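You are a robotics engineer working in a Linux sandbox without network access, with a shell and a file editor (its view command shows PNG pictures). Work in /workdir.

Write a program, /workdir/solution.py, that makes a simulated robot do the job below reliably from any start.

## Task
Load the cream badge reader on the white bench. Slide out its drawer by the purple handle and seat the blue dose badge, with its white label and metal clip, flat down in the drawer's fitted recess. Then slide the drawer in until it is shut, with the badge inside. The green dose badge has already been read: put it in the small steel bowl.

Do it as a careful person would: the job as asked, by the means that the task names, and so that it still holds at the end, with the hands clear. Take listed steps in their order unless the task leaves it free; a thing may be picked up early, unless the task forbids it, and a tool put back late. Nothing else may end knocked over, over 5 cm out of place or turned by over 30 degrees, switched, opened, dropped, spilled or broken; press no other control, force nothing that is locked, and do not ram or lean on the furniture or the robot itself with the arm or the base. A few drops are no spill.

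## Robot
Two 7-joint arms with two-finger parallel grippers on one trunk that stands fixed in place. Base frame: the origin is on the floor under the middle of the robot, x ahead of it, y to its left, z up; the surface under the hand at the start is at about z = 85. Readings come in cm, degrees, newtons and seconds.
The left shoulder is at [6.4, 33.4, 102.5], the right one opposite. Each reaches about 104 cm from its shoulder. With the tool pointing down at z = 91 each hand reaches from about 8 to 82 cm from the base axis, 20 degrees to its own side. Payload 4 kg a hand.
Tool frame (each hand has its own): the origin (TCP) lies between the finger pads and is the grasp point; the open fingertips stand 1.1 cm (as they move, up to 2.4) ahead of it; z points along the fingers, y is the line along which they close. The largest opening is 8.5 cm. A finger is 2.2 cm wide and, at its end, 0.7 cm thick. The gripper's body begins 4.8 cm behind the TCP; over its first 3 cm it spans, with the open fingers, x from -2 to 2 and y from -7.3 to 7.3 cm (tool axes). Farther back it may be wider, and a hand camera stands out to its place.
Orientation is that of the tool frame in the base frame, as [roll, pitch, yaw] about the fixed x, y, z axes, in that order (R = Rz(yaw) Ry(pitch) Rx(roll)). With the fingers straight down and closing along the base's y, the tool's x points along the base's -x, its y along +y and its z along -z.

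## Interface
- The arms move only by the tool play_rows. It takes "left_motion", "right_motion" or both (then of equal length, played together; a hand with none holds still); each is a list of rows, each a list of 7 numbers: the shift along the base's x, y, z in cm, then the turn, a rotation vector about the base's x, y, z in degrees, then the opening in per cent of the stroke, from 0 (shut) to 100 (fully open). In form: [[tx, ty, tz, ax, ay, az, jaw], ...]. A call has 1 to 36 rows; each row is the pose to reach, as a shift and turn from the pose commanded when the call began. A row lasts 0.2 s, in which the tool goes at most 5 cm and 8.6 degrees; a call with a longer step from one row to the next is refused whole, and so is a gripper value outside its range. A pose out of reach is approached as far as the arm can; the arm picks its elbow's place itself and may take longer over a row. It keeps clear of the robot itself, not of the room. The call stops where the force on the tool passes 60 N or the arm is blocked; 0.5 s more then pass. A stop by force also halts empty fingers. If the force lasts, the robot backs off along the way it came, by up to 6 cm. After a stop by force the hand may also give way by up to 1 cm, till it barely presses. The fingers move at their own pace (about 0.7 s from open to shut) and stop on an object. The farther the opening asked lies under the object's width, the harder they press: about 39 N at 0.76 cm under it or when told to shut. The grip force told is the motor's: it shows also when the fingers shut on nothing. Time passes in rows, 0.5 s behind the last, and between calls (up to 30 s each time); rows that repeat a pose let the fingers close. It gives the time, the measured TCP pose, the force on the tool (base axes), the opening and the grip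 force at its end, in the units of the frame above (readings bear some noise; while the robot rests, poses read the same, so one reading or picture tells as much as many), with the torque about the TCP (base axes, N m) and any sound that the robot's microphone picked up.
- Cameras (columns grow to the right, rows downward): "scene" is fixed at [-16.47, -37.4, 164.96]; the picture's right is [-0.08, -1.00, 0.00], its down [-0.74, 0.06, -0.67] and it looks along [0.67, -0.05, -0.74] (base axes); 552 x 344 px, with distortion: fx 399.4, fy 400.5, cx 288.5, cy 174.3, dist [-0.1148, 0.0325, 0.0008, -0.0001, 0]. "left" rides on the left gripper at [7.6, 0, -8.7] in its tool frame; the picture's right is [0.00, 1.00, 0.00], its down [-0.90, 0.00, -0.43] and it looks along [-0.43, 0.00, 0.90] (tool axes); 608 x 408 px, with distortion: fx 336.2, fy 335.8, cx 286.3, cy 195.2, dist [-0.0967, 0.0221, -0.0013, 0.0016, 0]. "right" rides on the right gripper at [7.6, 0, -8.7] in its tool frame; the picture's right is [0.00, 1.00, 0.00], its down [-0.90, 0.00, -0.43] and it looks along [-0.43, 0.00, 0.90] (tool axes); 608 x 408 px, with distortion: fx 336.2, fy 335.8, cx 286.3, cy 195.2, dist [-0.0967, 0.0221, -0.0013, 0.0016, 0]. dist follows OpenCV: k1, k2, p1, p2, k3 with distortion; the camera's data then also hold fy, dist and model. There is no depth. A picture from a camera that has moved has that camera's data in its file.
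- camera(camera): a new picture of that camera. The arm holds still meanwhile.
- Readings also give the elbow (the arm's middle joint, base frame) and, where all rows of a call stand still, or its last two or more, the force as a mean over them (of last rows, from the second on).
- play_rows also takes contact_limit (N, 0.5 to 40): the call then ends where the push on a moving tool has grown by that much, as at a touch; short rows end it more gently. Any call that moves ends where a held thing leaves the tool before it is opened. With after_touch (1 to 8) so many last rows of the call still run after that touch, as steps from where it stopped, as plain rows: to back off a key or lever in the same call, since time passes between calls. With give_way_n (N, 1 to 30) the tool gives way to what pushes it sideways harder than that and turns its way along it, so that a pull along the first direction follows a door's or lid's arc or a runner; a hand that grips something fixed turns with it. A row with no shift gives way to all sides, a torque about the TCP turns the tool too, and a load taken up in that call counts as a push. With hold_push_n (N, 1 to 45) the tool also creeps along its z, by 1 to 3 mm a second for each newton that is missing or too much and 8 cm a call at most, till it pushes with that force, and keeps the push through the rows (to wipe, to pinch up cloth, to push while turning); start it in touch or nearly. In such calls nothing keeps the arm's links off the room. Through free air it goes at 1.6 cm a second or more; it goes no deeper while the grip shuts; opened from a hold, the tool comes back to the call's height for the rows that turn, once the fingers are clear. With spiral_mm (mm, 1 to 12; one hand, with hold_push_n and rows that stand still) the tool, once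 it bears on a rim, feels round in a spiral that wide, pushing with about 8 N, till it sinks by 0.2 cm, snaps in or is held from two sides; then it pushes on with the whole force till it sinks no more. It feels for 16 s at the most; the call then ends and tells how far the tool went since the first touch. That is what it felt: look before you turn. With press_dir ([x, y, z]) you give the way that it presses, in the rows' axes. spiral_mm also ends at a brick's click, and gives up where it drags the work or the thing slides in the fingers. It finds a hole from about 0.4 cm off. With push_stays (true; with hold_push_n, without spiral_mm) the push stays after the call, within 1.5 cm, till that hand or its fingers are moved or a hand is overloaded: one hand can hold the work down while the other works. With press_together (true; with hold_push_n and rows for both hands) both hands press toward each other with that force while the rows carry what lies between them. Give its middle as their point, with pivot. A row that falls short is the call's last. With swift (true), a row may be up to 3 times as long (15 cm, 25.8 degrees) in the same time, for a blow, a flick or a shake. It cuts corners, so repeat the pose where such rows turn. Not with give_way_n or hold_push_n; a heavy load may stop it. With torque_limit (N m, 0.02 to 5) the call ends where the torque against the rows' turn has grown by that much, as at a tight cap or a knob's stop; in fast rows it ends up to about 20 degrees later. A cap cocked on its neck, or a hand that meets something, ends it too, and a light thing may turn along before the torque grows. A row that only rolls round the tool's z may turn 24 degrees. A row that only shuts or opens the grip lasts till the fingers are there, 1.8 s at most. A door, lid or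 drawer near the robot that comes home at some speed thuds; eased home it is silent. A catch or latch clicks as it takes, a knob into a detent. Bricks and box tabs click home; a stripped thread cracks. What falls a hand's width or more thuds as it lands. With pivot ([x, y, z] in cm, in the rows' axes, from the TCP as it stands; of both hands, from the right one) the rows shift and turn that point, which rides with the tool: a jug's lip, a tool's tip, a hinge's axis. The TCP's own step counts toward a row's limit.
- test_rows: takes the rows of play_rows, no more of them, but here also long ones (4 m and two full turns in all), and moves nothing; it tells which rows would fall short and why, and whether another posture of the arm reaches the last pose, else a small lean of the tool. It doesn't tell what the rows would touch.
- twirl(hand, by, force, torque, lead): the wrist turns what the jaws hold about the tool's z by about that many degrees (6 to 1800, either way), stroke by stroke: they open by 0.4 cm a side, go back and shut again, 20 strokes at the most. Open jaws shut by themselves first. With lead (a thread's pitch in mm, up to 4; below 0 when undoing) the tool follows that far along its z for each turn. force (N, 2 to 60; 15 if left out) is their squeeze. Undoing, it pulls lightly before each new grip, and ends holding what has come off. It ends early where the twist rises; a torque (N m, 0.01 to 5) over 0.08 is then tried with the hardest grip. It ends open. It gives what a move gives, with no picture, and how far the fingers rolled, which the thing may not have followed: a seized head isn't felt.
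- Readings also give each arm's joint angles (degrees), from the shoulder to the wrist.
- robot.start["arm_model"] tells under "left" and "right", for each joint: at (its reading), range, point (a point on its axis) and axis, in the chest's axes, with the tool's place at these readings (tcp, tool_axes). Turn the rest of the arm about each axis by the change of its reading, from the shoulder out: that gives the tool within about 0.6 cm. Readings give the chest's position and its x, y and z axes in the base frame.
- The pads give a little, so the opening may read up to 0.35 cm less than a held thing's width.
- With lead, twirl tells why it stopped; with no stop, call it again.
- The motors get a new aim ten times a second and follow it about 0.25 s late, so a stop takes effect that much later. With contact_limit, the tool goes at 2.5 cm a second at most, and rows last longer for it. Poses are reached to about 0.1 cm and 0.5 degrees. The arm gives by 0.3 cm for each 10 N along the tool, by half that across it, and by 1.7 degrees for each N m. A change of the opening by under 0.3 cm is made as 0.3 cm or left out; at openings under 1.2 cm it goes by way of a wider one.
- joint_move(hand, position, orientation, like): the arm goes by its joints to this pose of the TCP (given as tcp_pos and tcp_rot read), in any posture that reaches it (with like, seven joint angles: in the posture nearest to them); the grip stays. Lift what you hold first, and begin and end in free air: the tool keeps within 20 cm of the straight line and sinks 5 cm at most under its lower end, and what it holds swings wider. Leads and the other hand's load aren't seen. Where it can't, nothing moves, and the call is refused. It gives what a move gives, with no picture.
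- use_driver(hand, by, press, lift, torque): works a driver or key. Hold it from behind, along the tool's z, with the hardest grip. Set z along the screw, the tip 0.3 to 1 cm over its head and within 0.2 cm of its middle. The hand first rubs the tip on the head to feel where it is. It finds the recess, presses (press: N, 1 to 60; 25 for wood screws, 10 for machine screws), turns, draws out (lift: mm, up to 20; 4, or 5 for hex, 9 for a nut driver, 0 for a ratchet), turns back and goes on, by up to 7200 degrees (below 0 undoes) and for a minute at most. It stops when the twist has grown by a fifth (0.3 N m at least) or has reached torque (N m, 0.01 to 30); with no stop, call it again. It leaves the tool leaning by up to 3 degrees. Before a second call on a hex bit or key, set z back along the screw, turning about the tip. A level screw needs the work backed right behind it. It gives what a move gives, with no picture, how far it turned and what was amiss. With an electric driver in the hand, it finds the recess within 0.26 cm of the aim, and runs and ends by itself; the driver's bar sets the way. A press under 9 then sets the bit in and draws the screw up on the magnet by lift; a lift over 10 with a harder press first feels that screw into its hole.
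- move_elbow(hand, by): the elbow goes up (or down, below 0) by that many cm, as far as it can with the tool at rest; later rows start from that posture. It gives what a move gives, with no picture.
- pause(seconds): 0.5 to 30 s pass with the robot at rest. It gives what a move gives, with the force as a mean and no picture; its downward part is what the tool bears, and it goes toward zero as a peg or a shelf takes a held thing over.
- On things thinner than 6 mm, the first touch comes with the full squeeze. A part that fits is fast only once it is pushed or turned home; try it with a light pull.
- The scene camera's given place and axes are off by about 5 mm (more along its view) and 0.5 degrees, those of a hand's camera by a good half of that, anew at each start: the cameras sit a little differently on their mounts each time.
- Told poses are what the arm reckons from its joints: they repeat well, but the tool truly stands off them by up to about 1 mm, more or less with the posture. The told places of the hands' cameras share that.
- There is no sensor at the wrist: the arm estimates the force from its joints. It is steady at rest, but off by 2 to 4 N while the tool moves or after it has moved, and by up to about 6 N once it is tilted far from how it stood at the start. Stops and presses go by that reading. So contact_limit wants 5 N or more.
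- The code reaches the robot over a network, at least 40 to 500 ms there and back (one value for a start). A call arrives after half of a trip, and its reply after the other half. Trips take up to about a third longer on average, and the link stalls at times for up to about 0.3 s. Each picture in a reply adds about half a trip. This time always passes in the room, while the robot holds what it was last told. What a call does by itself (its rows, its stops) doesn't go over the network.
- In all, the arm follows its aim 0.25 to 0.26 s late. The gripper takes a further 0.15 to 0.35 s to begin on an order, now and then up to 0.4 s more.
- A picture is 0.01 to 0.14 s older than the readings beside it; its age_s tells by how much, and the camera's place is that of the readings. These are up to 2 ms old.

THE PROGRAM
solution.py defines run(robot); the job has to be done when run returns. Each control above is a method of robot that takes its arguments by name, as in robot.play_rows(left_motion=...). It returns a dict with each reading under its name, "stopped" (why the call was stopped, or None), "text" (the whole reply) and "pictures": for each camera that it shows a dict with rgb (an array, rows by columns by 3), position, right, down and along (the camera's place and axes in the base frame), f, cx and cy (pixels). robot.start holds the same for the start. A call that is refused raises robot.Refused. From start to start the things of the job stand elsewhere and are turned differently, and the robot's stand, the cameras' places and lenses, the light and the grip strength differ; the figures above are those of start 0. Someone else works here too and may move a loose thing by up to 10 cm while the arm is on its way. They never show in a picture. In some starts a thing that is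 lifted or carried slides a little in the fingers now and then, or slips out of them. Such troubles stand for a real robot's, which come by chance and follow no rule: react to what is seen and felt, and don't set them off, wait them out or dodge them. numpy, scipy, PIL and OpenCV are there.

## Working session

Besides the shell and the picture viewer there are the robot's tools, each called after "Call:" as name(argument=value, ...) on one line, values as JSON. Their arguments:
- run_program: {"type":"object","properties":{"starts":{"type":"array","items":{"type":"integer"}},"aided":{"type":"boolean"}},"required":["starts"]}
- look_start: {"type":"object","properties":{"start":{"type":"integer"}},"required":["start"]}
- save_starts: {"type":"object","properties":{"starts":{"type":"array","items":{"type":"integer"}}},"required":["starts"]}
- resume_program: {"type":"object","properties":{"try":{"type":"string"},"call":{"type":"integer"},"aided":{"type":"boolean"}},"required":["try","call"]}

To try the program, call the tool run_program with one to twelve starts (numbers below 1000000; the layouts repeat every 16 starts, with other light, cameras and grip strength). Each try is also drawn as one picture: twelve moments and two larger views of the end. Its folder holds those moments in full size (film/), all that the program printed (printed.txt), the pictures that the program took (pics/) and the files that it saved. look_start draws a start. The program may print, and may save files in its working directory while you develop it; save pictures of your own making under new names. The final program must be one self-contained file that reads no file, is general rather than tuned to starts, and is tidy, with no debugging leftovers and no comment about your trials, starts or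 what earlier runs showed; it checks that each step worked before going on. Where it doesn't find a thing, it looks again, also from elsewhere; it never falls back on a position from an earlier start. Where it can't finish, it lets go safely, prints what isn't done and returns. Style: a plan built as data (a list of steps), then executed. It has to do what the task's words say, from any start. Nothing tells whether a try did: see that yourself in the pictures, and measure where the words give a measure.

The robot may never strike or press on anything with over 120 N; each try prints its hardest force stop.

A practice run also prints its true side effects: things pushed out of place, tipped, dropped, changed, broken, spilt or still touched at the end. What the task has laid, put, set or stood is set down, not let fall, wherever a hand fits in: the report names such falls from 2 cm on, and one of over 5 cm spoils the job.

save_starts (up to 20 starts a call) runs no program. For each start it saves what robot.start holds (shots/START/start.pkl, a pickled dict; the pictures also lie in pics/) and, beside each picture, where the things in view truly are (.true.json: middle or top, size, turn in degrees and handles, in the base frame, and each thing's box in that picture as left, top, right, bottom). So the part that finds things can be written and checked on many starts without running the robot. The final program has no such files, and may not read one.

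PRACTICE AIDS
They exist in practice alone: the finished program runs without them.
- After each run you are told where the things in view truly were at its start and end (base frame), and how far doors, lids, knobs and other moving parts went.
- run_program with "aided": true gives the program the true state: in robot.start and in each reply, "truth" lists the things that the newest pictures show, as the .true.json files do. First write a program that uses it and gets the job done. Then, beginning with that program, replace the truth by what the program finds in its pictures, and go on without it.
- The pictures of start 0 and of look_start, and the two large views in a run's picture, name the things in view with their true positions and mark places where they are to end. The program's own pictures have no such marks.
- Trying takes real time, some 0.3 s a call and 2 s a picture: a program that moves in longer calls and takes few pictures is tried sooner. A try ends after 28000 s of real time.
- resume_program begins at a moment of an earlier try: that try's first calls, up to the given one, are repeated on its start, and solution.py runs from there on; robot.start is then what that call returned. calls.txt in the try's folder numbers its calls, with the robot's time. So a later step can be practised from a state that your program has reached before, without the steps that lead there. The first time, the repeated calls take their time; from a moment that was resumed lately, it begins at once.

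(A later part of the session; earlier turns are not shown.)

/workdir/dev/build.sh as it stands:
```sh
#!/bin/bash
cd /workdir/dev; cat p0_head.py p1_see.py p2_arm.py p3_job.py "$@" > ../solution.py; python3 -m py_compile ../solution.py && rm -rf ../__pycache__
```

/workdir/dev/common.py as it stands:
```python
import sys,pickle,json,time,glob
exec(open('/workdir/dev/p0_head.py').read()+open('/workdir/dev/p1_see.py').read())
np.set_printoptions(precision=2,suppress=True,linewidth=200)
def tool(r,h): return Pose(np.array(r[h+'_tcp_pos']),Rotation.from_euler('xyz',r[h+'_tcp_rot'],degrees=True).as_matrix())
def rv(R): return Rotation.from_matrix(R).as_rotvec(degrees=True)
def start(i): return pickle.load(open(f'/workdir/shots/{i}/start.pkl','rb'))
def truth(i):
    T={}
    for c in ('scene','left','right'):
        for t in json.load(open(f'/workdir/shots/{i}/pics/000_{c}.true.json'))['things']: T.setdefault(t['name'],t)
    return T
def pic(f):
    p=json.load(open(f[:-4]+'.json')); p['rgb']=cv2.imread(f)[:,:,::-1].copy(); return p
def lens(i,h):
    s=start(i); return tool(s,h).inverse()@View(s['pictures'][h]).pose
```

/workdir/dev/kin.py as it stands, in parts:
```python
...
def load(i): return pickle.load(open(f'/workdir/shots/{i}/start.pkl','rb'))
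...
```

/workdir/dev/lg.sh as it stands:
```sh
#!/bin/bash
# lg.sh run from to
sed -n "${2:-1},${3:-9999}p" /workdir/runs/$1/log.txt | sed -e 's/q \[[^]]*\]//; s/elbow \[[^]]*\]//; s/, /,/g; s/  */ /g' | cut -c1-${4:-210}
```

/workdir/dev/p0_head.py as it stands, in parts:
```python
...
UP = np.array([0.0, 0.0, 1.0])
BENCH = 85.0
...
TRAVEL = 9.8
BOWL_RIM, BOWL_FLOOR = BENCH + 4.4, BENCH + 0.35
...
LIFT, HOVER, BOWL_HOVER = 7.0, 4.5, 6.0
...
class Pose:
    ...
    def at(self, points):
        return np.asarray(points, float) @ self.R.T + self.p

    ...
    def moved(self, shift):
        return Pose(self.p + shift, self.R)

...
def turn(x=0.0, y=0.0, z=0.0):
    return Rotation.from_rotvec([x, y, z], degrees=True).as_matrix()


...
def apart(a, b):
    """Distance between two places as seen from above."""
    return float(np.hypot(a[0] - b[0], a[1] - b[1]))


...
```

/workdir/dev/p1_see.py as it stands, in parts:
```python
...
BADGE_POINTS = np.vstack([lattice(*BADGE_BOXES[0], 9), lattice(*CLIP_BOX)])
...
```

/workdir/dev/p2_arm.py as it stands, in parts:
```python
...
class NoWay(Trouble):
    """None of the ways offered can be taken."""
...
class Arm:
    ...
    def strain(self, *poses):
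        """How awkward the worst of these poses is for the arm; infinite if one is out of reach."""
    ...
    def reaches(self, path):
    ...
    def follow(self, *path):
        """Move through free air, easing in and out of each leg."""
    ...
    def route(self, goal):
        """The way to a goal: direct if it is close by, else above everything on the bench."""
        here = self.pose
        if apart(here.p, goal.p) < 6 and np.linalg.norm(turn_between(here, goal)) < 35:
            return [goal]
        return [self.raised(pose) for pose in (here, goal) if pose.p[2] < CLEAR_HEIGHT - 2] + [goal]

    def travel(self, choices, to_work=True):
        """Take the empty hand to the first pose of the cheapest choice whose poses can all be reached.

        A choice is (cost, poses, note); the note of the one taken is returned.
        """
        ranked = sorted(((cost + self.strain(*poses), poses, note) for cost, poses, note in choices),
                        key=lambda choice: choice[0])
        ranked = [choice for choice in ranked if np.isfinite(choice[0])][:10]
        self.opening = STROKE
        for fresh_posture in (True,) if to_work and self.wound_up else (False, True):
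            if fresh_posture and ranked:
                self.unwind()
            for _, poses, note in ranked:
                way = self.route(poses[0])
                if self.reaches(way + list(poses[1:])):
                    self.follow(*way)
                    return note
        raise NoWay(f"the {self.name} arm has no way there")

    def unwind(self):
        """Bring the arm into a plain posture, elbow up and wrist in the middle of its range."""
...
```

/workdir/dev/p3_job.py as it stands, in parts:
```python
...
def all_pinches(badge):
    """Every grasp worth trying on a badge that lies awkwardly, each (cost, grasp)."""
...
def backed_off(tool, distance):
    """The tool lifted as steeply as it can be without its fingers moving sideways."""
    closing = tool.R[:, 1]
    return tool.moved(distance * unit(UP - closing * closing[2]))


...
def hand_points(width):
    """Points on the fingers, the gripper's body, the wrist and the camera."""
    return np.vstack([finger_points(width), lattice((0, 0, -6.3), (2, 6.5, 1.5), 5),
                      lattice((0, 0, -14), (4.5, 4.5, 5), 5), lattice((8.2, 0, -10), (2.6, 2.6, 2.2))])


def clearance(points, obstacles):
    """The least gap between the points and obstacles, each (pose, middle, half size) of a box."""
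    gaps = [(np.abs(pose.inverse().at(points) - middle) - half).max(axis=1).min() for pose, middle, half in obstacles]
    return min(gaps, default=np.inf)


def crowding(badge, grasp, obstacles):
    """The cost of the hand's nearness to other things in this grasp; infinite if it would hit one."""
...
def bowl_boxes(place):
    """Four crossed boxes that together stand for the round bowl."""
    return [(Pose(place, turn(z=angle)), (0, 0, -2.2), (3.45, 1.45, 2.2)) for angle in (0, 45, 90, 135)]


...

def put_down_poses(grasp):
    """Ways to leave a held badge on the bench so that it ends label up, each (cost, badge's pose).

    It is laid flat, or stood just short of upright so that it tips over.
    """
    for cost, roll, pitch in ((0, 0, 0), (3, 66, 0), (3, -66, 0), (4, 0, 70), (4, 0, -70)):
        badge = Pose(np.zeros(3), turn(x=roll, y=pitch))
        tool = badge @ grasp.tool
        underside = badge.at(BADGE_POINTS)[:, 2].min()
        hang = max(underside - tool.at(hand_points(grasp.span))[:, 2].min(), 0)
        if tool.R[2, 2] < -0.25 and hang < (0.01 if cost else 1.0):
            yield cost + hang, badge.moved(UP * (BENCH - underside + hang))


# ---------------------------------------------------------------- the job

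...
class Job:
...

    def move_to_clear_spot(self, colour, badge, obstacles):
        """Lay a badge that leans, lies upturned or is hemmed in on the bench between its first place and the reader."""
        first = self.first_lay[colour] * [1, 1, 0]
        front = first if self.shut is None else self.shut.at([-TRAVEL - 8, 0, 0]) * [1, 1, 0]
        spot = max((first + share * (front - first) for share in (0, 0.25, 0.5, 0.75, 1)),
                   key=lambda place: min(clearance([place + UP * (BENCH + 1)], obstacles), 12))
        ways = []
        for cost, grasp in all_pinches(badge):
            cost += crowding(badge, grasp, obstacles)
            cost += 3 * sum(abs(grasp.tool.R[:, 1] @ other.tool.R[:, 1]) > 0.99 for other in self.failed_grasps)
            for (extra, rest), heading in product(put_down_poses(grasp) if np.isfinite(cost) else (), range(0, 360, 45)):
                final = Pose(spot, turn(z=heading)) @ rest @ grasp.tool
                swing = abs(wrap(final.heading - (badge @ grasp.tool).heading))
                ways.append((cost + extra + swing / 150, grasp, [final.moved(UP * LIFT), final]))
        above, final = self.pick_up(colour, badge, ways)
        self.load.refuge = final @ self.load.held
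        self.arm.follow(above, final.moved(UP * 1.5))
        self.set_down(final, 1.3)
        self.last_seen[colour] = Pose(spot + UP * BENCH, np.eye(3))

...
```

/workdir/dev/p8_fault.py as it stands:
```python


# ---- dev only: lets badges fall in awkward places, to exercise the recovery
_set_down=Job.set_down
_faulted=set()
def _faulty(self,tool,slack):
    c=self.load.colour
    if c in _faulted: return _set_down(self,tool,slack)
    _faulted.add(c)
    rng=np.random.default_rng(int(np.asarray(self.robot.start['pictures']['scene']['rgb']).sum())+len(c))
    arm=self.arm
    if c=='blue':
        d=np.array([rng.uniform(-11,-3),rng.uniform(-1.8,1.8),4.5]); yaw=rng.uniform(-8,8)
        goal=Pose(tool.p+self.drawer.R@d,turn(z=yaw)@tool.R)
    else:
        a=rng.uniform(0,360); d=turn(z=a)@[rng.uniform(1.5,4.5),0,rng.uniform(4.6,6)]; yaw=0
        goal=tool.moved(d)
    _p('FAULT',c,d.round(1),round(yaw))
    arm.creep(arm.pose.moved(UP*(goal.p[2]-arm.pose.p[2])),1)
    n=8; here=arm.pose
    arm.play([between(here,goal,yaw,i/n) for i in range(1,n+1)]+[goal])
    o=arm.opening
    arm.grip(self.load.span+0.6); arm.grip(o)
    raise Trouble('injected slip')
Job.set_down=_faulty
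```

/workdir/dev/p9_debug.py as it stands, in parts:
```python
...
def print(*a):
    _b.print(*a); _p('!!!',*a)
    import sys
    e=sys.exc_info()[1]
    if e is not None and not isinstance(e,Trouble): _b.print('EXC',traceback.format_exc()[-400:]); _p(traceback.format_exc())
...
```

```bash
cd /workdir && grep -n "FAULT\|!!!" runs/015_start48/log.txt | cut -c1-200 | head -20; grep " r " runs/015_start48/log.txt | sed -e 's/F \[[^]]*\]//; s/, /,/g' | cut -c1-170 | sed -n 1,75p
```

```text
41:!!! seat the blue badge: the right arm fell short
74:FAULT blue [-9.2 -0.3  4.5] 8
79:!!! seat the blue badge: injected slip
167:!!! put the green badge in the bowl: the fingers missed the green badge
192:FAULT green [-1.1  3.1  4.9] 0
197:!!! put the green badge in the bowl: injected slip
242:!!! put the green badge in the bowl: not found: green
287:!!! put the green badge in the bowl: not found: green
294:!!! put the green badge in the bowl: not found: green
300:!!! put the green badge in the bowl: not found: green
306:!!! put the green badge in the bowl: not found: green
312:!!! put the green badge in the bowl: not found: green
320:!!! Not done: put the green badge in the bowl
5 r inspect/look_at t 17.5 [35.63,-59.6,112.05] [179.9,-20.0,-111.8]  w 8.5 0.1 q [-26,8,0,86,19,83,-87] elbow [11.4,-36.19,144.12]  
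6 r inspect/look_at t 21.9 [39.33,-75.29,103.12] [-179.9,-39.8,-44.1]  w 8.5 0.0 q [-75,12,-22,111,-8,18,17] elbow [7.59,-41.51,143.7]  
9 r slide_out/take_handle t 24.4 [44.21,-80.55,100.91] [179.8,-40.2,-42.4]  w 8.5 0.1 q [-68,22,-17,101,-3,17,14] elbow [11.3,-47.8,141.5]  
10 r slide_out/take_handle t 26.2 [44.07,-80.51,93.67] [-179.8,-39.8,-42.2]  w 8.5 0.0 q [-68,29,-18,107,-3,5,16] elbow [12.79,-51.99,139.41]  
12 r slide_out/take_handle t 27.8 [45.32,-81.32,92.21] [179.7,-40.2,-42.4]  w 4.65 0.0 q [-65,31,-15,106,-3,3,15] elbow [14.59,-52.99,138.49]  
13 r take_handle/creep t 30.2 [46.63,-82.57,89.81] [-179.8,-39.8,-42.6]  w 4.58 0.0 q [-64,35,-14,103,-2,2,15] elbow [16.1,-55.21,136.79]  
14 r take_handle/grip t 32.1 [46.63,-82.56,89.83] [-179.8,-39.8,-42.6]  w 2.8 37.5 q [-64,35,-14,103,-2,2,15] elbow [16.1,-55.1,136.78]  
15 r slide_out/creep t 36.3 [40.61,-76.98,89.82] [178.9,-39.8,-43.0]  w 2.8 36.4 q [-68,28,-16,119,-2,-5,15] elbow [12.9,-51.7,139.61]  
16 r slide_out/creep t 38.6 [39.39,-75.84,89.82] [179.0,-39.8,-43.1]  w 2.83 36.4 q [-69,27,-17,122,-1,-7,14] elbow [12.09,-51.1,139.98]  
17 r leave_handle/grip t 40.5 [39.29,-75.93,89.84] [179.0,-39.8,-44.1]  w 4.65 0.1 q [-68,26,-16,122,-2,-7,14] elbow [12.51,-50.8,140.08]  
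18 r slide_out/leave_handle t 42.1 [36.96,-73.7,93.65] [179.7,-39.9,-42.4]  w 4.65 0.1 q [-82,20,-28,124,1,-1,14] elbow [7.38,-47.49,141.9]  
19 r leave_handle/grip t 43.9 [36.96,-73.71,93.64] [179.8,-39.8,-42.4]  w 8.5 0.1 q [-82,20,-28,124,1,-1,14] elbow [7.38,-47.49,141.9]  
22 r inspect/look_at t 46.1 [36.98,-73.74,101.03] [179.8,-39.8,-42.4]  w 8.5 0.1 q [-92,13,-40,117,-1,13,15] elbow [4.81,-42.2,143.49]  
23 r inspect/look_at t 48.9 [35.31,-53.92,101.35] [-179.8,-25.1,-35.5]  w 8.5 0.0 q [-93,-9,-48,123,-16,38,19] elbow [5.7,-25.9,144.01]  
26 r take/pick_up t 52.7 [40.92,-57.99,100.95] [179.9,-24.8,-63.5]  w 8.5 0.0 q [-146,-18,-102,111,-13,41,-15] elbow [17.1,-24.11,142.1]  
27 r take/pick_up t 54.8 [40.86,-57.92,92.71] [179.9,-25.2,-64.0]  w 8.5 0.0 q [-158,-24,-115,120,-24,26,-7] elbow [22.42,-25.08,140.47]  
29 r take/pick_up t 56.9 [40.95,-57.92,90.21] [179.9,-25.2,-63.5]  w 4.93 0.0 q [-164,-26,-121,123,-29,21,-3] elbow [24.0,-26.3,140.0]  
30 r pick_up/creep t 59.5 [40.94,-57.81,87.67] [-179.9,-24.7,-63.6]  w 4.93 0.1 q [-170,-27,-128,124,-33,17,0] elbow [25.51,-27.98,139.5]  
31 r pick_up/grip t 61.3 [40.95,-57.85,87.7] [-179.9,-24.7,-63.6]  w 3.6 21.5 q [-170,-27,-128,124,-33,17,0] elbow [25.51,-27.98,139.5]  
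32 r take/pick_up t 63.1 [41.01,-57.87,94.7] [-179.9,-24.7,-63.6]  w 3.6 21.6 q [-156,-23,-112,118,-21,30,-9] elbow [21.02,-24.89,141.0]  
33 r attempt/seat_blue t 65.9 [36.37,-68.07,94.74] [180.0,-24.7,-48.3]  w 3.6 21.7 q [-175,-40,-91,116,-67,56,64] elbow [33.51,-29.72,134.22]  
34 r let_go/put_back t 67.5 [36.42,-68.05,98.0] [-179.9,-24.6,-48.4]  w 3.6 21.7 q [-173,-38,-87,112,-62,60,59] elbow [32.2,-28.59,135.11]  
35 r let_go/put_back t 69.7 [40.95,-57.85,94.68] [-179.8,-25.0,-63.6]  w 3.6 21.7 q [-149,-51,-77,118,-63,59,30] elbow [34.28,-15.2,128.09]  
36 r put_back/creep t 76.4 [40.96,-57.87,87.7] [-179.8,-25.0,-63.6]  w 3.6 21.8 q [-153,-56,-87,124,-76,53,38] elbow [37.31,-16.29,125.22] TOUCH 
37 r release/grip t 78.0 [40.96,-57.87,87.7] [-179.8,-25.0,-63.6]  w 4.09 0.1 q [-153,-56,-87,124,-76,53,38] elbow [37.31,-16.29,125.22]  
38 r release/creep t 80.7 [40.89,-57.77,92.72] [-179.7,-25.0,-63.6]  w 4.13 0.0 q [-150,-52,-80,120,-66,57,32] elbow [35.02,-15.4,127.51]  
39 r release/grip t 82.7 [40.88,-57.78,92.71] [-179.8,-25.0,-63.6]  w 8.5 0.1 q [-150,-52,-80,120,-66,57,32] elbow [35.0,-15.39,127.41]  
40 r unwind/creep t 85.5 [40.93,-57.84,107.01] [-179.8,-25.0,-63.6]  w 8.5 0.1 q [-146,-45,-65,103,-49,73,20] elbow [30.8,-15.2,131.5]  
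41 r look_at/unwind t 91.2 [40.45,-57.1,113.04] [-179.9,0.0,-34.8]  w 8.5 0.0 q [-34,14,1,74,0,91,0] elbow [14.4,-39.49,143.21]  
43 r inspect/look_at t 93.8 [35.07,-53.74,100.92] [-179.9,-25.1,-35.7]  w 8.5 0.1 q [-35,-6,0,125,0,35,0] elbow [1.71,-30.6,144.29]  
46 r take/pick_up t 97.3 [40.93,-57.95,101.05] [-180.0,-24.8,-63.8]  w 8.5 0.1 q [-30,6,-6,112,23,44,-54] elbow [9.7,-35.91,144.29]  
47 r take/pick_up t 99.3 [40.88,-57.92,92.58] [179.6,-25.0,-63.2]  w 8.5 0.1 q [-26,14,-2,122,35,28,-68] elbow [14.89,-38.02,143.31]  
49 r take/pick_up t 101.4 [40.96,-57.92,90.28] [-179.8,-25.2,-63.6]  w 4.93 0.0 q [-24,16,0,124,40,23,-73] elbow [16.8,-38.38,142.81]  
50 r pick_up/creep t 104.0 [40.9,-57.94,87.65] [-179.8,-25.2,-63.6]  w 4.93 0.1 q [-22,20,3,126,48,19,-82] elbow [19.3,-39.01,142.01]  
51 r pick_up/grip t 105.6 [40.94,-57.92,87.69] [-179.7,-24.9,-63.6]  w 3.6 22.0 q [-23,20,2,126,47,19,-81] elbow [19.19,-39.21,141.99]  
52 r take/pick_up t 107.4 [40.9,-57.86,94.63] [-179.7,-24.9,-63.6]  w 3.6 21.8 q [-30,11,-6,120,32,32,-64] elbow [13.11,-37.78,143.71]  
53 r attempt/seat_blue t 109.9 [34.77,-71.74,94.79] [179.8,-25.0,-42.6]  w 3.6 22.0 q [-86,19,-36,113,16,26,-2] elbow [6.22,-46.89,142.21]  
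56 r seat_blue/over_recess t 113.0 [45.14,-81.16,94.8] [177.8,-26.6,-41.7]  w 3.6 21.7 q [-69,33,-27,90,23,34,-9] elbow [13.5,-54.7,137.79]  
57 r seat_blue/over_recess t 114.4 [44.97,-81.08,92.29] [177.9,-26.6,-41.2]  w 3.6 22.3 q [-68,35,-25,92,24,30,-9] elbow [14.09,-55.49,137.1]  
60 r seat_blue/over_recess t 116.5 [45.03,-81.05,91.93] [178.3,-27.0,-41.9]  w 3.6 21.8 q [-68,35,-25,93,24,29,-10] elbow [14.19,-55.5,137.1]  
61 r _faulty/creep t 117.9 [45.04,-81.07,94.84] [178.3,-27.0,-41.9]  w 3.6 22.2 q [-70,33,-28,90,24,33,-9] elbow [13.11,-54.79,137.81]  
62 r seat_blue/_faulty t 120.3 [38.07,-75.12,94.87] [178.1,-26.9,-34.2]  w 3.6 21.9 q [-85,25,-38,106,19,27,4] elbow [6.7,-50.81,140.59]  
63 r _faulty/grip t 122.0 [38.08,-75.13,94.89] [178.0,-26.9,-34.2]  w 4.2 0.0 q [-85,25,-38,106,19,27,4] elbow [6.7,-50.81,140.59]  
64 r _faulty/grip t 123.6 [38.08,-75.13,94.89] [178.0,-26.9,-34.2]  w 2.87 0.1 q [-85,25,-38,106,19,27,4] elbow [6.7,-50.81,140.59]  
65 r release/grip t 125.2 [38.08,-75.13,94.89] [178.0,-26.9,-34.2]  w 4.09 0.0 q [-85,25,-38,106,19,27,4] elbow [6.7,-50.81,140.59]  
66 r release/creep t 127.8 [38.11,-75.16,99.87] [178.0,-26.9,-34.2]  w 4.09 0.2 q [-88,22,-42,101,14,35,7] elbow [5.59,-48.38,141.6]  
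67 r release/grip t 129.6 [38.11,-75.16,99.85] [178.0,-26.9,-34.3]  w 8.5 0.0 q [-88,22,-42,101,14,35,7] elbow [5.59,-48.38,141.6]  
69 r is_seated/look_at t 131.7 [38.4,-75.07,98.28] [179.9,-39.9,-42.3]  w 8.5 0.0 q [-88,18,-37,116,13,9,1] elbow [5.79,-45.99,142.5]  
72 r inspect/look_at t 133.7 [38.37,-75.1,101.07] [179.9,-39.9,-42.2]  w 8.5 0.1 q [-93,16,-42,114,10,14,3] elbow [4.6,-44.5,142.9]  
73 r inspect/look_at t 135.7 [33.74,-69.46,100.93] [-179.8,-25.5,-53.0]  w 8.5 0.1 q [-86,9,-38,111,12,35,-11] elbow [5.7,-39.91,143.98]  
76 r move_to_clear_spot/pick_up t 141.8 [32.73,-75.7,100.93] [179.5,-59.6,12.9]  w 8.5 0.1 q [-127,63,-79,93,4,51,78] elbow [-17.58,-62.0,121.68]  
77 r move_to_clear_spot/pick_up t 143.8 [32.65,-75.68,92.24] [-179.5,-60.3,11.6]  w 8.5 0.0 q [-126,71,-74,97,8,44,84] elbow [-18.62,-64.32,116.09]  
79 r move_to_clear_spot/pick_up t 145.6 [32.85,-75.71,89.72] [179.7,-59.7,11.9]  w 4.93 0.1 q [-126,73,-72,98,10,41,85] elbow [-18.51,-64.9,114.9]  
80 r pick_up/creep t 148.2 [32.78,-75.7,87.21] [179.5,-60.3,12.0]  w 4.93 0.2 q [-126,76,-71,98,11,40,87] elbow [-18.8,-65.4,112.8]  
81 r pick_up/grip t 150.0 [32.78,-75.69,87.22] [179.5,-60.3,12.0]  w 3.6 22.0 q [-126,76,-71,98,11,40,87] elbow [-18.8,-65.4,112.8]  
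82 r move_to_clear_spot/pick_up t 151.8 [32.79,-75.71,94.26] [-179.7,-60.1,11.2]  w 3.6 22.1 q [-127,69,-75,97,7,45,82] elbow [-18.4,-63.71,117.71]  
83 r take/move_to_clear_spot t 158.1 [40.91,-60.01,96.49] [179.9,50.1,45.0]  w 3.6 22.0 q [-31,45,-36,84,55,103,29] elbow [31.09,-49.31,132.09]  
84 r take/move_to_clear_spot t 159.9 [40.9,-59.93,91.02] [-179.5,49.8,45.4]  w 3.6 21.2 q [-30,50,-34,87,56,98,24] elbow [33.32,-50.1,129.59]  
85 r set_down/creep t 164.5 [40.9,-60.01,88.56] [179.8,50.1,44.9]  w 3.6 21.8 q [-30,52,-34,88,57,96,21] elbow [34.31,-50.61,128.19] TOUCH 
86 r release/grip t 166.1 [40.91,-60.01,88.56] [179.8,50.1,44.9]  w 4.09 0.1 q [-30,52,-34,88,57,96,21] elbow [34.31,-50.61,128.19]  
87 r release/creep t 168.7 [40.9,-60.0,93.57] [179.8,50.1,44.8]  w 4.09 0.0 q [-31,48,-34,86,55,100,26] elbow [32.31,-49.5,130.89]  
88 r release/grip t 170.8 [40.9,-60.0,93.56] [179.8,50.1,44.8]  w 8.5 0.1 q [-30,48,-34,86,55,100,26] elbow [32.31,-49.5,130.89]  
90 r inspect/look_at t 172.7 [40.91,-59.99,101.06] [179.7,50.1,44.8]  w 8.5 0.0 q [-29,41,-32,81,52,105,35] elbow [29.49,-47.21,134.39]  
91 r inspect/look_at t 178.7 [33.95,-56.99,100.87] [179.8,-24.6,-40.3]  w 8.5 0.0 q [-76,-4,-32,123,-6,36,7] elbow [4.5,-29.51,144.41]  
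94 r take/pick_up t 184.6 [40.28,-60.37,101.03] [-179.8,-30.1,44.8]  w 8.5 0.1 q [-78,26,-29,91,-18,70,103] elbow [9.0,-51.03,140.43]  
95 r take/pick_up t 186.6 [40.28,-60.55,92.68] [-179.8,-30.1,44.7]  w 8.5 0.0 q [-77,32,-28,98,-18,57,108] elbow [10.09,-55.0,138.08]  
97 r take/pick_up t 188.7 [40.45,-60.48,90.18] [179.9,-29.8,44.5]  w 4.93 0.0 q [-77,34,-27,101,-17,53,109] elbow [10.59,-56.19,137.3]  
98 r pick_up/creep t 191.3 [40.36,-60.51,87.67] [-179.7,-30.2,44.8]  w 4.93 0.1 q [-77,37,-27,101,-17,50,110] elbow [11.09,-57.91,135.98]  
99 r pick_up/grip t 192.9 [40.36,-60.51,87.69] [-179.7,-30.2,44.8]  w 3.6 21.8 q [-77,37,-27,101,-17,50,110] elbow [11.09,-57.91,135.98]  
100 r take/pick_up t 194.8 [40.4,-60.53,94.73] [-179.8,-30.2,44.8]  w 3.6 21.8 q [-77,30,-28,97,-18,60,106] elbow [9.9,-54.02,138.69]  
101 r attempt/seat_blue t 199.8 [34.6,-71.55,94.6] [179.6,-30.1,-42.2]  w 3.6 21.9 q [-59,14,0,120,-24,18,38] elbow [10.81,-42.11,143.29]  
104 r seat_blue/over_recess t 202.9 [44.78,-80.94,94.89] [179.9,-31.1,-42.4]  w 3.6 21.7 q [-50,28,5,96,-20,25,28] elbow [18.41,-48.91,139.4]  
105 r seat_blue/over_recess t 204.3 [44.81,-80.98,92.33] [179.9,-31.0,-42.5]  w 3.6 22.0 q [-51,30,3,98,-21,21,29] elbow [19.0,-50.21,138.61]  
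108 r seat_blue/over_recess t 206.4 [44.83,-80.92,91.84] [179.1,-31.8,-41.5]  w 3.6 21.3 q [-52,30,2,99,-21,19,30] elbow [18.89,-50.41,138.59]  
109 r set_down/creep t 210.0 [44.8,-81.02,90.24] [179.6,-31.5,-42.3]  w 3.6 21.7 q [-52,32,1,100,-22,17,31] elbow [19.2,-51.41,137.9]  
```

```bash
cd /workdir && dev/lg.sh 015_start40 160 180 260; cat dev/harness.py | head -60; ls runs/015_start40/pics | tail -30
```

```text
134 l release/grip t 249.8 [51.15,19.93,102.0] [-179.2,16.3,-14.7] F [1.0,-0.1,-0.6] w 8.53 0.0 
136 l is_in_bowl/look_at t 253.1 [48.84,21.94,102.31] [-179.9,-24.9,-14.9] F [0.5,0.8,0.4] w 8.53 0.1 
137 camera left is_in_bowl/look_at ('drawer',0.0) ('blue ',[94.9,-24.8,87.9],-85.0,0) ('green',[45.0,22.7,85.4],-85.0,180) ('steel',[55.0,20.0,87.2],50.0,0)
 rim -> Pose([55.08 20.03 89.4 ],[0. 0. 0.]) m=1.00
 is_in_bowl -> False
139 l inspect/look_at t 255.4 [44.49,22.07,101.06] [180.0,-25.0,-16.1] F [0.9,1.4,0.6] w 8.53 0.0 
140 camera left inspect/look_at ('drawer',0.0) ('blue ',[94.9,-24.8,87.9],-85.0,0) ('green',[45.0,22.7,85.4],-85.0,180) ('steel',[55.0,20.0,87.2],50.0,0)
 badge_in -> Pose([45.68 22.7 85.45],[180. 0. 5.1])
 search -> Pose([45.68 22.7 85.45],[180. 0. 5.1])
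!!! put the green badge in the bowl: the left arm has no way there
142 l is_in_bowl/look_at t 258.9 [48.89,22.07,102.37] [-180.0,-24.9,-16.1] F [-0.1,1.0,1.4] w 8.53 0.0 
143 camera left is_in_bowl/look_at ('drawer',0.0) ('blue ',[94.9,-24.8,87.9],-85.0,0) ('green',[45.0,22.7,85.4],-85.0,180) ('steel',[55.0,20.0,87.2],50.0,0)
 rim -> Pose([55.08 20.03 89.4 ],[0. 0. 0.]) m=1.00
 is_in_bowl -> False
145 l inspect/look_at t 261.7 [40.06,26.86,101.54] [-180.0,-25.1,-34.7] F [1.3,0.6,0.1] w 8.53 0.1 
146 camera left inspect/look_at ('drawer',0.0) ('blue ',[94.9,-24.8,87.9],-85.0,0) ('green',[45.0,22.7,85.4],-85.0,180) ('steel',[55.0,20.0,87.2],50.0,0)
 badge_in -> Pose([45.63 22.76 85.45],[180. 0. 4.8])
 search -> Pose([45.63 22.76 85.45],[180. 0. 4.8])
!!! put the green badge in the bowl: the left arm has no way there
148 l is_in_bowl/look_at t 265.6 [49.88,23.92,102.44] [-180.0,-25.1,-34.6] F [-0.1,0.5,0.8] w 8.53 0.1 
149 camera left is_in_bowl/look_at ('drawer',0.0) ('blue ',[94.9,-24.8,87.9],-85.0,0) ('green',[45.0,22.7,85.4],-85.0,180) ('steel',[55.0,20.0,87.2],50.0,0)
from common import *
import re,ast,os
def shots_of(run):
    """list of dict(file,cam,who,truth,prev) for each camera call in a run's log"""
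    files=sorted(f for f in glob.glob(f'/workdir/runs/{run}/pics/*.png') if not os.path.basename(f).startswith('000'))
    out=[];last={}
    lines=open(f'/workdir/runs/{run}/log.txt').read().split('\n')
    for k,l in enumerate(lines):
        m=re.match(r'(\d+) camera (\w+) (\S+) ?(.*)',l)
        if m:
            T={}
            for t in re.findall(r"\('[^()]*\)",m[4]):
                t=ast.literal_eval(t); T[t[0].strip()]=t[1:]
            out.append(dict(file=files[len(out)],cam=m[2],who=m[3],truth=T,n=int(m[1]),w=last.get(m[2][0]),after=lines[k+1:k+3]))
        m=re.match(r'\d+ ([lr]) .* w ([\d.]+) ',l)
        if m: last[m[1]]=float(m[2])
    return out
_m={}
def mount_of(run,h):
    if (run,h) not in _m:
        i=int(run.split('start')[1]); L=lens(i%16,h)
        best=(0,None)
        for s in shots_of(run):
            if s['cam']==h and s['w'] and s['w']>8.4:
                v=View(pic(s['file'])); m,sh=mount_error(v,v.pose@L.inverse())
                if sh>best[0]: best=(sh,m)
                if sh>0.97: break
        _m[run,h]=(L,best[1])
    return _m[run,h]
def view_of(run,s):
    v=View(pic(s['file']))
    if s['cam']!='scene':
        L,m=mount_of(run,s['cam']); v.tool=v.pose@L.inverse(); v.pose=v.pose@m
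    return v
def true_badge(t):
    c,yaw,tilt=t
    R=turn(z=yaw+90); return Pose(np.array(c)+[0,0,0.05*(c[2]==85.4)],R).slid(x=-0.52)
168_left.json
168_left.png
171_left.json
171_left.png
174_left.json
174_left.png
178_left.json
178_left.png
181_left.json
181_left.png
184_left.json
184_left.png
187_left.json
187_left.png
190_left.json
190_left.png
194_left.json
194_left.png
197_left.json
197_left.png
200_left.json
200_left.png
203_left.json
203_left.png
207_left.json
207_left.png
210_left.json
210_left.png
213_left.json
213_left.png
```

```bash
cd /workdir/dev && cat common.py; cat > t_flip.py <<'E'
from common import *
import time,types
st=pickle.load(open('/workdir/shots/40/start.pkl','rb'))
robot=types.SimpleNamespace(start=st)
arm=Arm(robot,'left')
badge=Pose(np.array([45.68,22.7,85.45]),turn(z=5)@turn(x=180))
obst=bowl_boxes(np.array([55.1,20,BOWL_RIM]))
t=time.time()
good=[(c+crowding(badge,g,obst),g) for c,g in all_pinches(badge)]
good=[(c,g) for c,g in good if np.isfinite(c)]
print(len(good),time.time()-t)
for c,g in good:
    P=list(put_down_poses(g))
    if P:
        tool=badge@g.tool
        print(round(c,1),g.span,Rotation.from_matrix(tool.R).as_euler('xyz',degrees=True).round(),[p[0] for p in P],round(arm.strain(backed_off(tool,5),tool,tool.moved(UP*LIFT)),1))
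E
./build.sh && python3 t_flip.py | head -60
```

```text
import sys,pickle,json,time,glob
exec(open('/workdir/dev/p0_head.py').read()+open('/workdir/dev/p1_see.py').read())
np.set_printoptions(precision=2,suppress=True,linewidth=200)
def tool(r,h): return Pose(np.array(r[h+'_tcp_pos']),Rotation.from_euler('xyz',r[h+'_tcp_rot'],degrees=True).as_matrix())
def rv(R): return Rotation.from_matrix(R).as_rotvec(degrees=True)
def start(i): return pickle.load(open(f'/workdir/shots/{i}/start.pkl','rb'))
def truth(i):
    T={}
    for c in ('scene','left','right'):
        for t in json.load(open(f'/workdir/shots/{i}/pics/000_{c}.true.json'))['things']: T.setdefault(t['name'],t)
    return T
def pic(f):
    p=json.load(open(f[:-4]+'.json')); p['rgb']=cv2.imread(f)[:,:,::-1].copy(); return p
def lens(i,h):
    s=start(i); return tool(s,h).inverse()@View(s['pictures'][h]).poseTraceback (most recent call last):
  File "/workdir/dev/t_flip.py", line 5, in <module>
    arm=Arm(robot,'left')
        ^^^
NameError: name 'Arm' is not defined
```

```bash
cd /workdir/dev && sed -i "1a exec(open('/workdir/dev/p2_arm.py').read()+open('/workdir/dev/p3_job.py').read())" t_flip.py && python3 t_flip.py | head -60
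```

```text
68 0.6147723197937012
1.1 3.6 [-180.   45. -175.] [4] inf
1.7 3.6 [-180.   45. -175.] [4] inf
3.0 3.6 [-180.   45. -175.] [4] inf
3.6 3.6 [-180.   45. -175.] [4] inf
1.5 3.6 [180. -60.   5.] [4] inf
2.1 3.6 [180. -60.   5.] [4] inf
3.3 3.6 [180. -60.   5.] [4] inf
3.9 3.6 [180. -60.   5.] [4] inf
```

```bash
cd /workdir/dev && python3 - <<'E'
from common import *
for i in list(range(16))+list(range(40,60)):
    T=truth(i); s=start(i)
    print(i,s['chest position'],[(k[:5],v.get('centre')) for k,v in T.items() if 'dose b' in k or 'galli' in k or 'reader drawer' in k])
E
```

```text
0 [0.01, -0.0, 102.47] [('badge', [51.2, -86.6, 88.0]), ('blue ', [41.4, -58.5, 85.4]), ('green', [38.6, -48.5, 85.4]), ('steel', [27.3, -57.2, 87.2])]
1 [-0.01, -0.01, 102.48] [('badge', [39.9, -90.1, 88.0]), ('blue ', [22.6, -60.9, 85.4]), ('green', [19.3, -51.4, 85.4]), ('steel', [53.0, -38.2, 87.2])]
2 [0.02, 0.02, 102.49] [('badge', [93.5, -24.7, 88.0]), ('blue ', [64.3, -18.1, 85.4]), ('green', [60.3, 0.9, 85.4]), ('steel', [53.6, 32.2, 87.2])]
3 [0.01, -0.0, 102.49] [('badge', [41.7, -91.9, 88.0]), ('blue ', [29.1, -67.9, 85.4]), ('green', [35.5, -46.6, 85.4]), ('steel', [49.3, -33.7, 87.2])]
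4 [-0.0, -0.0, 102.48] [('badge', [92.0, -36.0, 88.0]), ('blue ', [64.2, -19.0, 85.4]), ('green', [58.8, -10.0, 85.4]), ('steel', [58.9, 20.9, 87.2])]
5 [0.0, -0.01, 102.49] [('badge', [95.3, 46.6, 88.0]), ('blue ', [69.2, 21.2, 85.4]), ('green', [50.0, 28.7, 85.4]), ('steel', [39.0, 56.0, 87.2])]
6 [0.02, -0.01, 102.47] [('badge', [93.5, -36.8, 88.0]), ('blue ', [59.9, -26.0, 85.4]), ('green', [57.5, -19.0, 85.4]), ('steel', [57.3, 8.1, 87.2])]
7 [-0.03, -0.01, 102.48] [('badge', [95.3, -33.8, 88.0]), ('blue ', [65.9, -15.3, 85.4]), ('green', [58.0, -10.0, 85.4]), ('steel', [51.9, 26.4, 87.2])]
8 [0.0, 0.0, 102.48] [('badge', [92.3, -25.0, 88.0]), ('blue ', [66.1, -22.2, 85.4]), ('green', [52.0, -13.2, 85.4]), ('steel', [55.0, 20.0, 87.2])]
9 [0.0, -0.01, 102.48] [('badge', [91.7, -25.9, 88.0]), ('blue ', [62.1, -21.5, 85.4]), ('green', [47.3, -15.4, 85.4]), ('steel', [47.8, 19.1, 87.2])]
10 [-0.0, -0.0, 102.48] [('badge', [92.3, -28.8, 88.0]), ('blue ', [64.4, -20.0, 85.4]), ('green', [49.5, -11.1, 85.4]), ('steel', [57.8, 5.2, 87.2])]
11 [0.0, -0.01, 102.48] [('badge', [92.8, -27.3, 88.0]), ('blue ', [60.9, -15.2, 85.4]), ('green', [54.4, -5.4, 85.4]), ('steel', [58.0, 20.8, 87.2])]
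12 [-0.01, 0.02, 102.48] [('badge', [88.6, -32.0, 88.0]), ('blue ', [58.1, -28.9, 85.4]), ('green', [45.5, -20.1, 85.4]), ('steel', [59.4, 3.5, 87.2])]
13 [-0.0, 0.01, 102.49] [('badge', [39.8, -87.4, 88.0]), ('blue ', [23.5, -66.7, 85.4]), ('green', [31.3, -51.5, 85.4]), ('steel', [44.8, -34.2, 87.2])]
14 [0.01, 0.02, 102.47] [('badge', [87.9, -43.9, 88.0]), ('blue ', [60.5, -39.4, 85.4]), ('green', [49.5, -23.5, 85.4]), ('steel', [52.5, 11.6, 87.2])]
15 [0.0, -0.0, 102.49] [('badge', [88.8, -34.1, 88.0]), ('blue ', [60.8, -22.8, 85.4]), ('green', [50.8, -18.7, 85.4]), ('steel', [54.0, -4.0, 87.2])]
40 [-0.0, 0.01, 102.49] [('badge', [92.3, -25.0, 88.0]), ('blue ', [66.1, -22.2, 85.4]), ('green', [52.0, -13.2, 85.4]), ('steel', [55.0, 20.0, 87.2])]
41 [0.01, 0.01, 102.46] [('badge', [91.7, -25.9, 88.0]), ('blue ', [62.1, -21.5, 85.4]), ('green', [47.3, -15.4, 85.4]), ('steel', [47.8, 19.1, 87.2])]
42 [0.01, 0.01, 102.47] [('badge', [92.4, -28.8, 88.0]), ('blue ', [64.4, -20.0, 85.4]), ('green', [49.5, -11.1, 85.4]), ('steel', [57.8, 5.3, 87.2])]
43 [0.01, 0.02, 102.49] [('badge', [92.8, -27.3, 88.0]), ('blue ', [60.9, -15.2, 85.4]), ('green', [54.4, -5.4, 85.4]), ('steel', [58.0, 20.8, 87.2])]
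44 [0.02, -0.01, 102.47] [('badge', [88.6, -32.0, 88.0]), ('blue ', [58.1, -28.9, 85.4]), ('green', [45.5, -20.1, 85.4]), ('steel', [59.4, 3.5, 87.2])]
45 [-0.0, 0.01, 102.49] [('badge', [39.8, -87.4, 88.0]), ('blue ', [23.5, -66.7, 85.4]), ('green', [31.3, -51.5, 85.4]), ('steel', [44.8, -34.2, 87.2])]
46 [-0.0, 0.01, 102.47] [('badge', [87.9, -43.9, 88.0]), ('blue ', [60.5, -39.4, 85.4]), ('green', [49.5, -23.5, 85.4]), ('steel', [52.5, 11.6, 87.2])]
47 [-0.0, 0.02, 102.48] [('badge', [88.8, -34.1, 88.0]), ('blue ', [60.8, -22.8, 85.4]), ('green', [50.8, -18.7, 85.4]), ('steel', [54.0, -4.0, 87.2])]
48 [-0.0, -0.01, 102.47] [('badge', [51.2, -86.6, 88.0]), ('blue ', [41.4, -58.5, 85.4]), ('green', [38.6, -48.5, 85.4]), ('steel', [27.3, -57.2, 87.2])]
49 [0.0, -0.01, 102.48] [('badge', [39.9, -90.1, 88.0]), ('blue ', [22.6, -60.9, 85.4]), ('green', [19.3, -51.4, 85.4]), ('steel', [53.0, -38.2, 87.2])]
50 [-0.02, 0.0, 102.47] [('badge', [93.5, -24.7, 88.0]), ('blue ', [64.3, -18.1, 85.4]), ('green', [60.3, 0.9, 85.4]), ('steel', [53.6, 32.2, 87.2])]
51 [-0.01, -0.01, 102.48] [('badge', [41.7, -91.9, 88.0]), ('blue ', [29.1, -67.9, 85.4]), ('green', [35.5, -46.6, 85.4]), ('steel', [49.3, -33.7, 87.2])]
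52 [0.02, 0.01, 102.46] [('badge', [92.0, -36.0, 88.0]), ('blue ', [64.2, -19.0, 85.4]), ('green', [58.8, -10.0, 85.4]), ('steel', [58.9, 20.9, 87.2])]
53 [-0.01, -0.01, 102.48] [('badge', [95.3, 46.6, 88.0]), ('blue ', [69.2, 21.2, 85.4]), ('green', [50.0, 28.7, 85.4]), ('steel', [39.0, 56.0, 87.2])]
54 [-0.01, -0.01, 102.47] [('badge', [93.5, -36.8, 88.0]), ('blue ', [59.9, -26.0, 85.4]), ('green', [57.5, -19.0, 85.4]), ('steel', [57.3, 8.1, 87.2])]
55 [-0.0, 0.01, 102.48] [('badge', [95.3, -33.8, 88.0]), ('blue ', [65.9, -15.3, 85.4]), ('green', [58.0, -10.0, 85.4]), ('steel', [51.9, 26.4, 87.2])]
56 [-0.02, 0.01, 102.47] [('badge', [92.3, -25.0, 88.0]), ('blue ', [66.1, -22.2, 85.4]), ('green', [52.0, -13.2, 85.4]), ('steel', [55.0, 20.0, 87.2])]
57 [0.01, -0.0, 102.48] [('badge', [91.7, -25.9, 88.0]), ('blue ', [62.1, -21.5, 85.4]), ('green', [47.3, -15.4, 85.4]), ('steel', [47.8, 19.1, 87.2])]
58 [-0.0, -0.0, 102.48] [('badge', [92.4, -28.8, 88.0]), ('blue ', [64.4, -20.0, 85.4]), ('green', [49.5, -11.1, 85.4]), ('steel', [57.8, 5.3, 87.2])]
59 [0.01, 0.01, 102.47] [('badge', [92.8, -27.3, 88.0]), ('blue ', [60.9, -15.2, 85.4]), ('green', [54.4, -5.4, 85.4]), ('steel', [58.0, 20.8, 87.2])]
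```

```bash
cd /workdir/dev && python3 - <<'E'
s=open('p2_arm.py').read()
old=s[s.index("        for fresh_posture in (True,)"):s.index("        raise NoWay(f\"the {self.name} arm has no way there\")")]
new='''        for fresh_posture in (True,) if to_work and self.wound_up else (False, True):
            if fresh_posture and ranked:
                self.unwind()
            for _, poses, note in ranked:
                way = self.route(poses[0])
                if self.reaches(way + list(poses[1:])):
                    self.follow(*way)
                    if fresh_posture or len(poses) == 1 or not self.wound_up:
                        return note
                    break
'''
s=s.replace(old,new)
open('p2_arm.py','w').write(s)

s=open('p3_job.py').read()
old=s[s.index("def put_down_poses"):s.index("# ---------------------------------------------------------------- the job")]
new='''def put_down_poses(grasp):
    """Ways to leave a held badge on the bench, each (cost, badge's pose).

    It is laid label up, or stood just short of upright so that it tips that way, or at worst laid label down.
    """
    for cost, roll, pitch in ((0, 0, 0), (3, 66, 0), (3, -66, 0), (4, 0, 70), (4, 0, -70), (20, 180, 0)):
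        badge = Pose(np.zeros(3), turn(x=roll, y=pitch))
        tool, flat = badge @ grasp.tool, abs(badge.R[2, 2]) > 0.99
        underside = badge.at(BADGE_POINTS)[:, 2].min()
        hang = max(underside - tool.at(hand_points(grasp.span))[:, 2].min(), 0)
        if tool.R[2, 2] < -0.25 and hang < (1.0 if flat else 0.01):
            yield cost + hang, badge.moved(UP * (BENCH - underside + hang))


'''
s=s.replace(old,new)
old=s[s.index("    def move_to_clear_spot"):s.index("        ways = []\n        for cost, grasp in all_pinches")]
new='''    def clear_spot(self, colour, obstacles):
        """A free place in easy reach on the bench, between where the badge first lay and the reader."""
        def merit(place):
            stretch = max(abs(apart(place, self.arm.shoulder) - 56) - 10, 0)
            return min(clearance([place + UP * (BENCH + 1)], obstacles), 12) - stretch / 4

        first = self.first_lay[colour] * [1, 1, 0]
        front = first if self.shut is None else self.shut.at([-TRAVEL - 8, 0, 0]) * [1, 1, 0]
        return max((first + share * (front - first) for share in (0, 0.25, 0.5, 0.75, 1)), key=merit)

    def move_to_clear_spot(self, colour, badge, obstacles):
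        """Lay a badge that leans, lies upturned or is hemmed in where it can be taken properly."""
        spot = self.clear_spot(colour, obstacles)
'''
s=s.replace(old,new)
open('p3_job.py','w').write(s)
E
./build.sh p9_debug.py p8_fault.py; python3 t_flip.py | head -5
```

```text
68 0.5905330181121826
1.1 3.6 [-180.   45. -175.] [4, 20] inf
1.7 3.6 [-180.   45. -175.] [4, 20] inf
3.0 3.6 [-180.   45. -175.] [4, 20] inf
3.6 3.6 [-180.   45. -175.] [4, 20] inf
```

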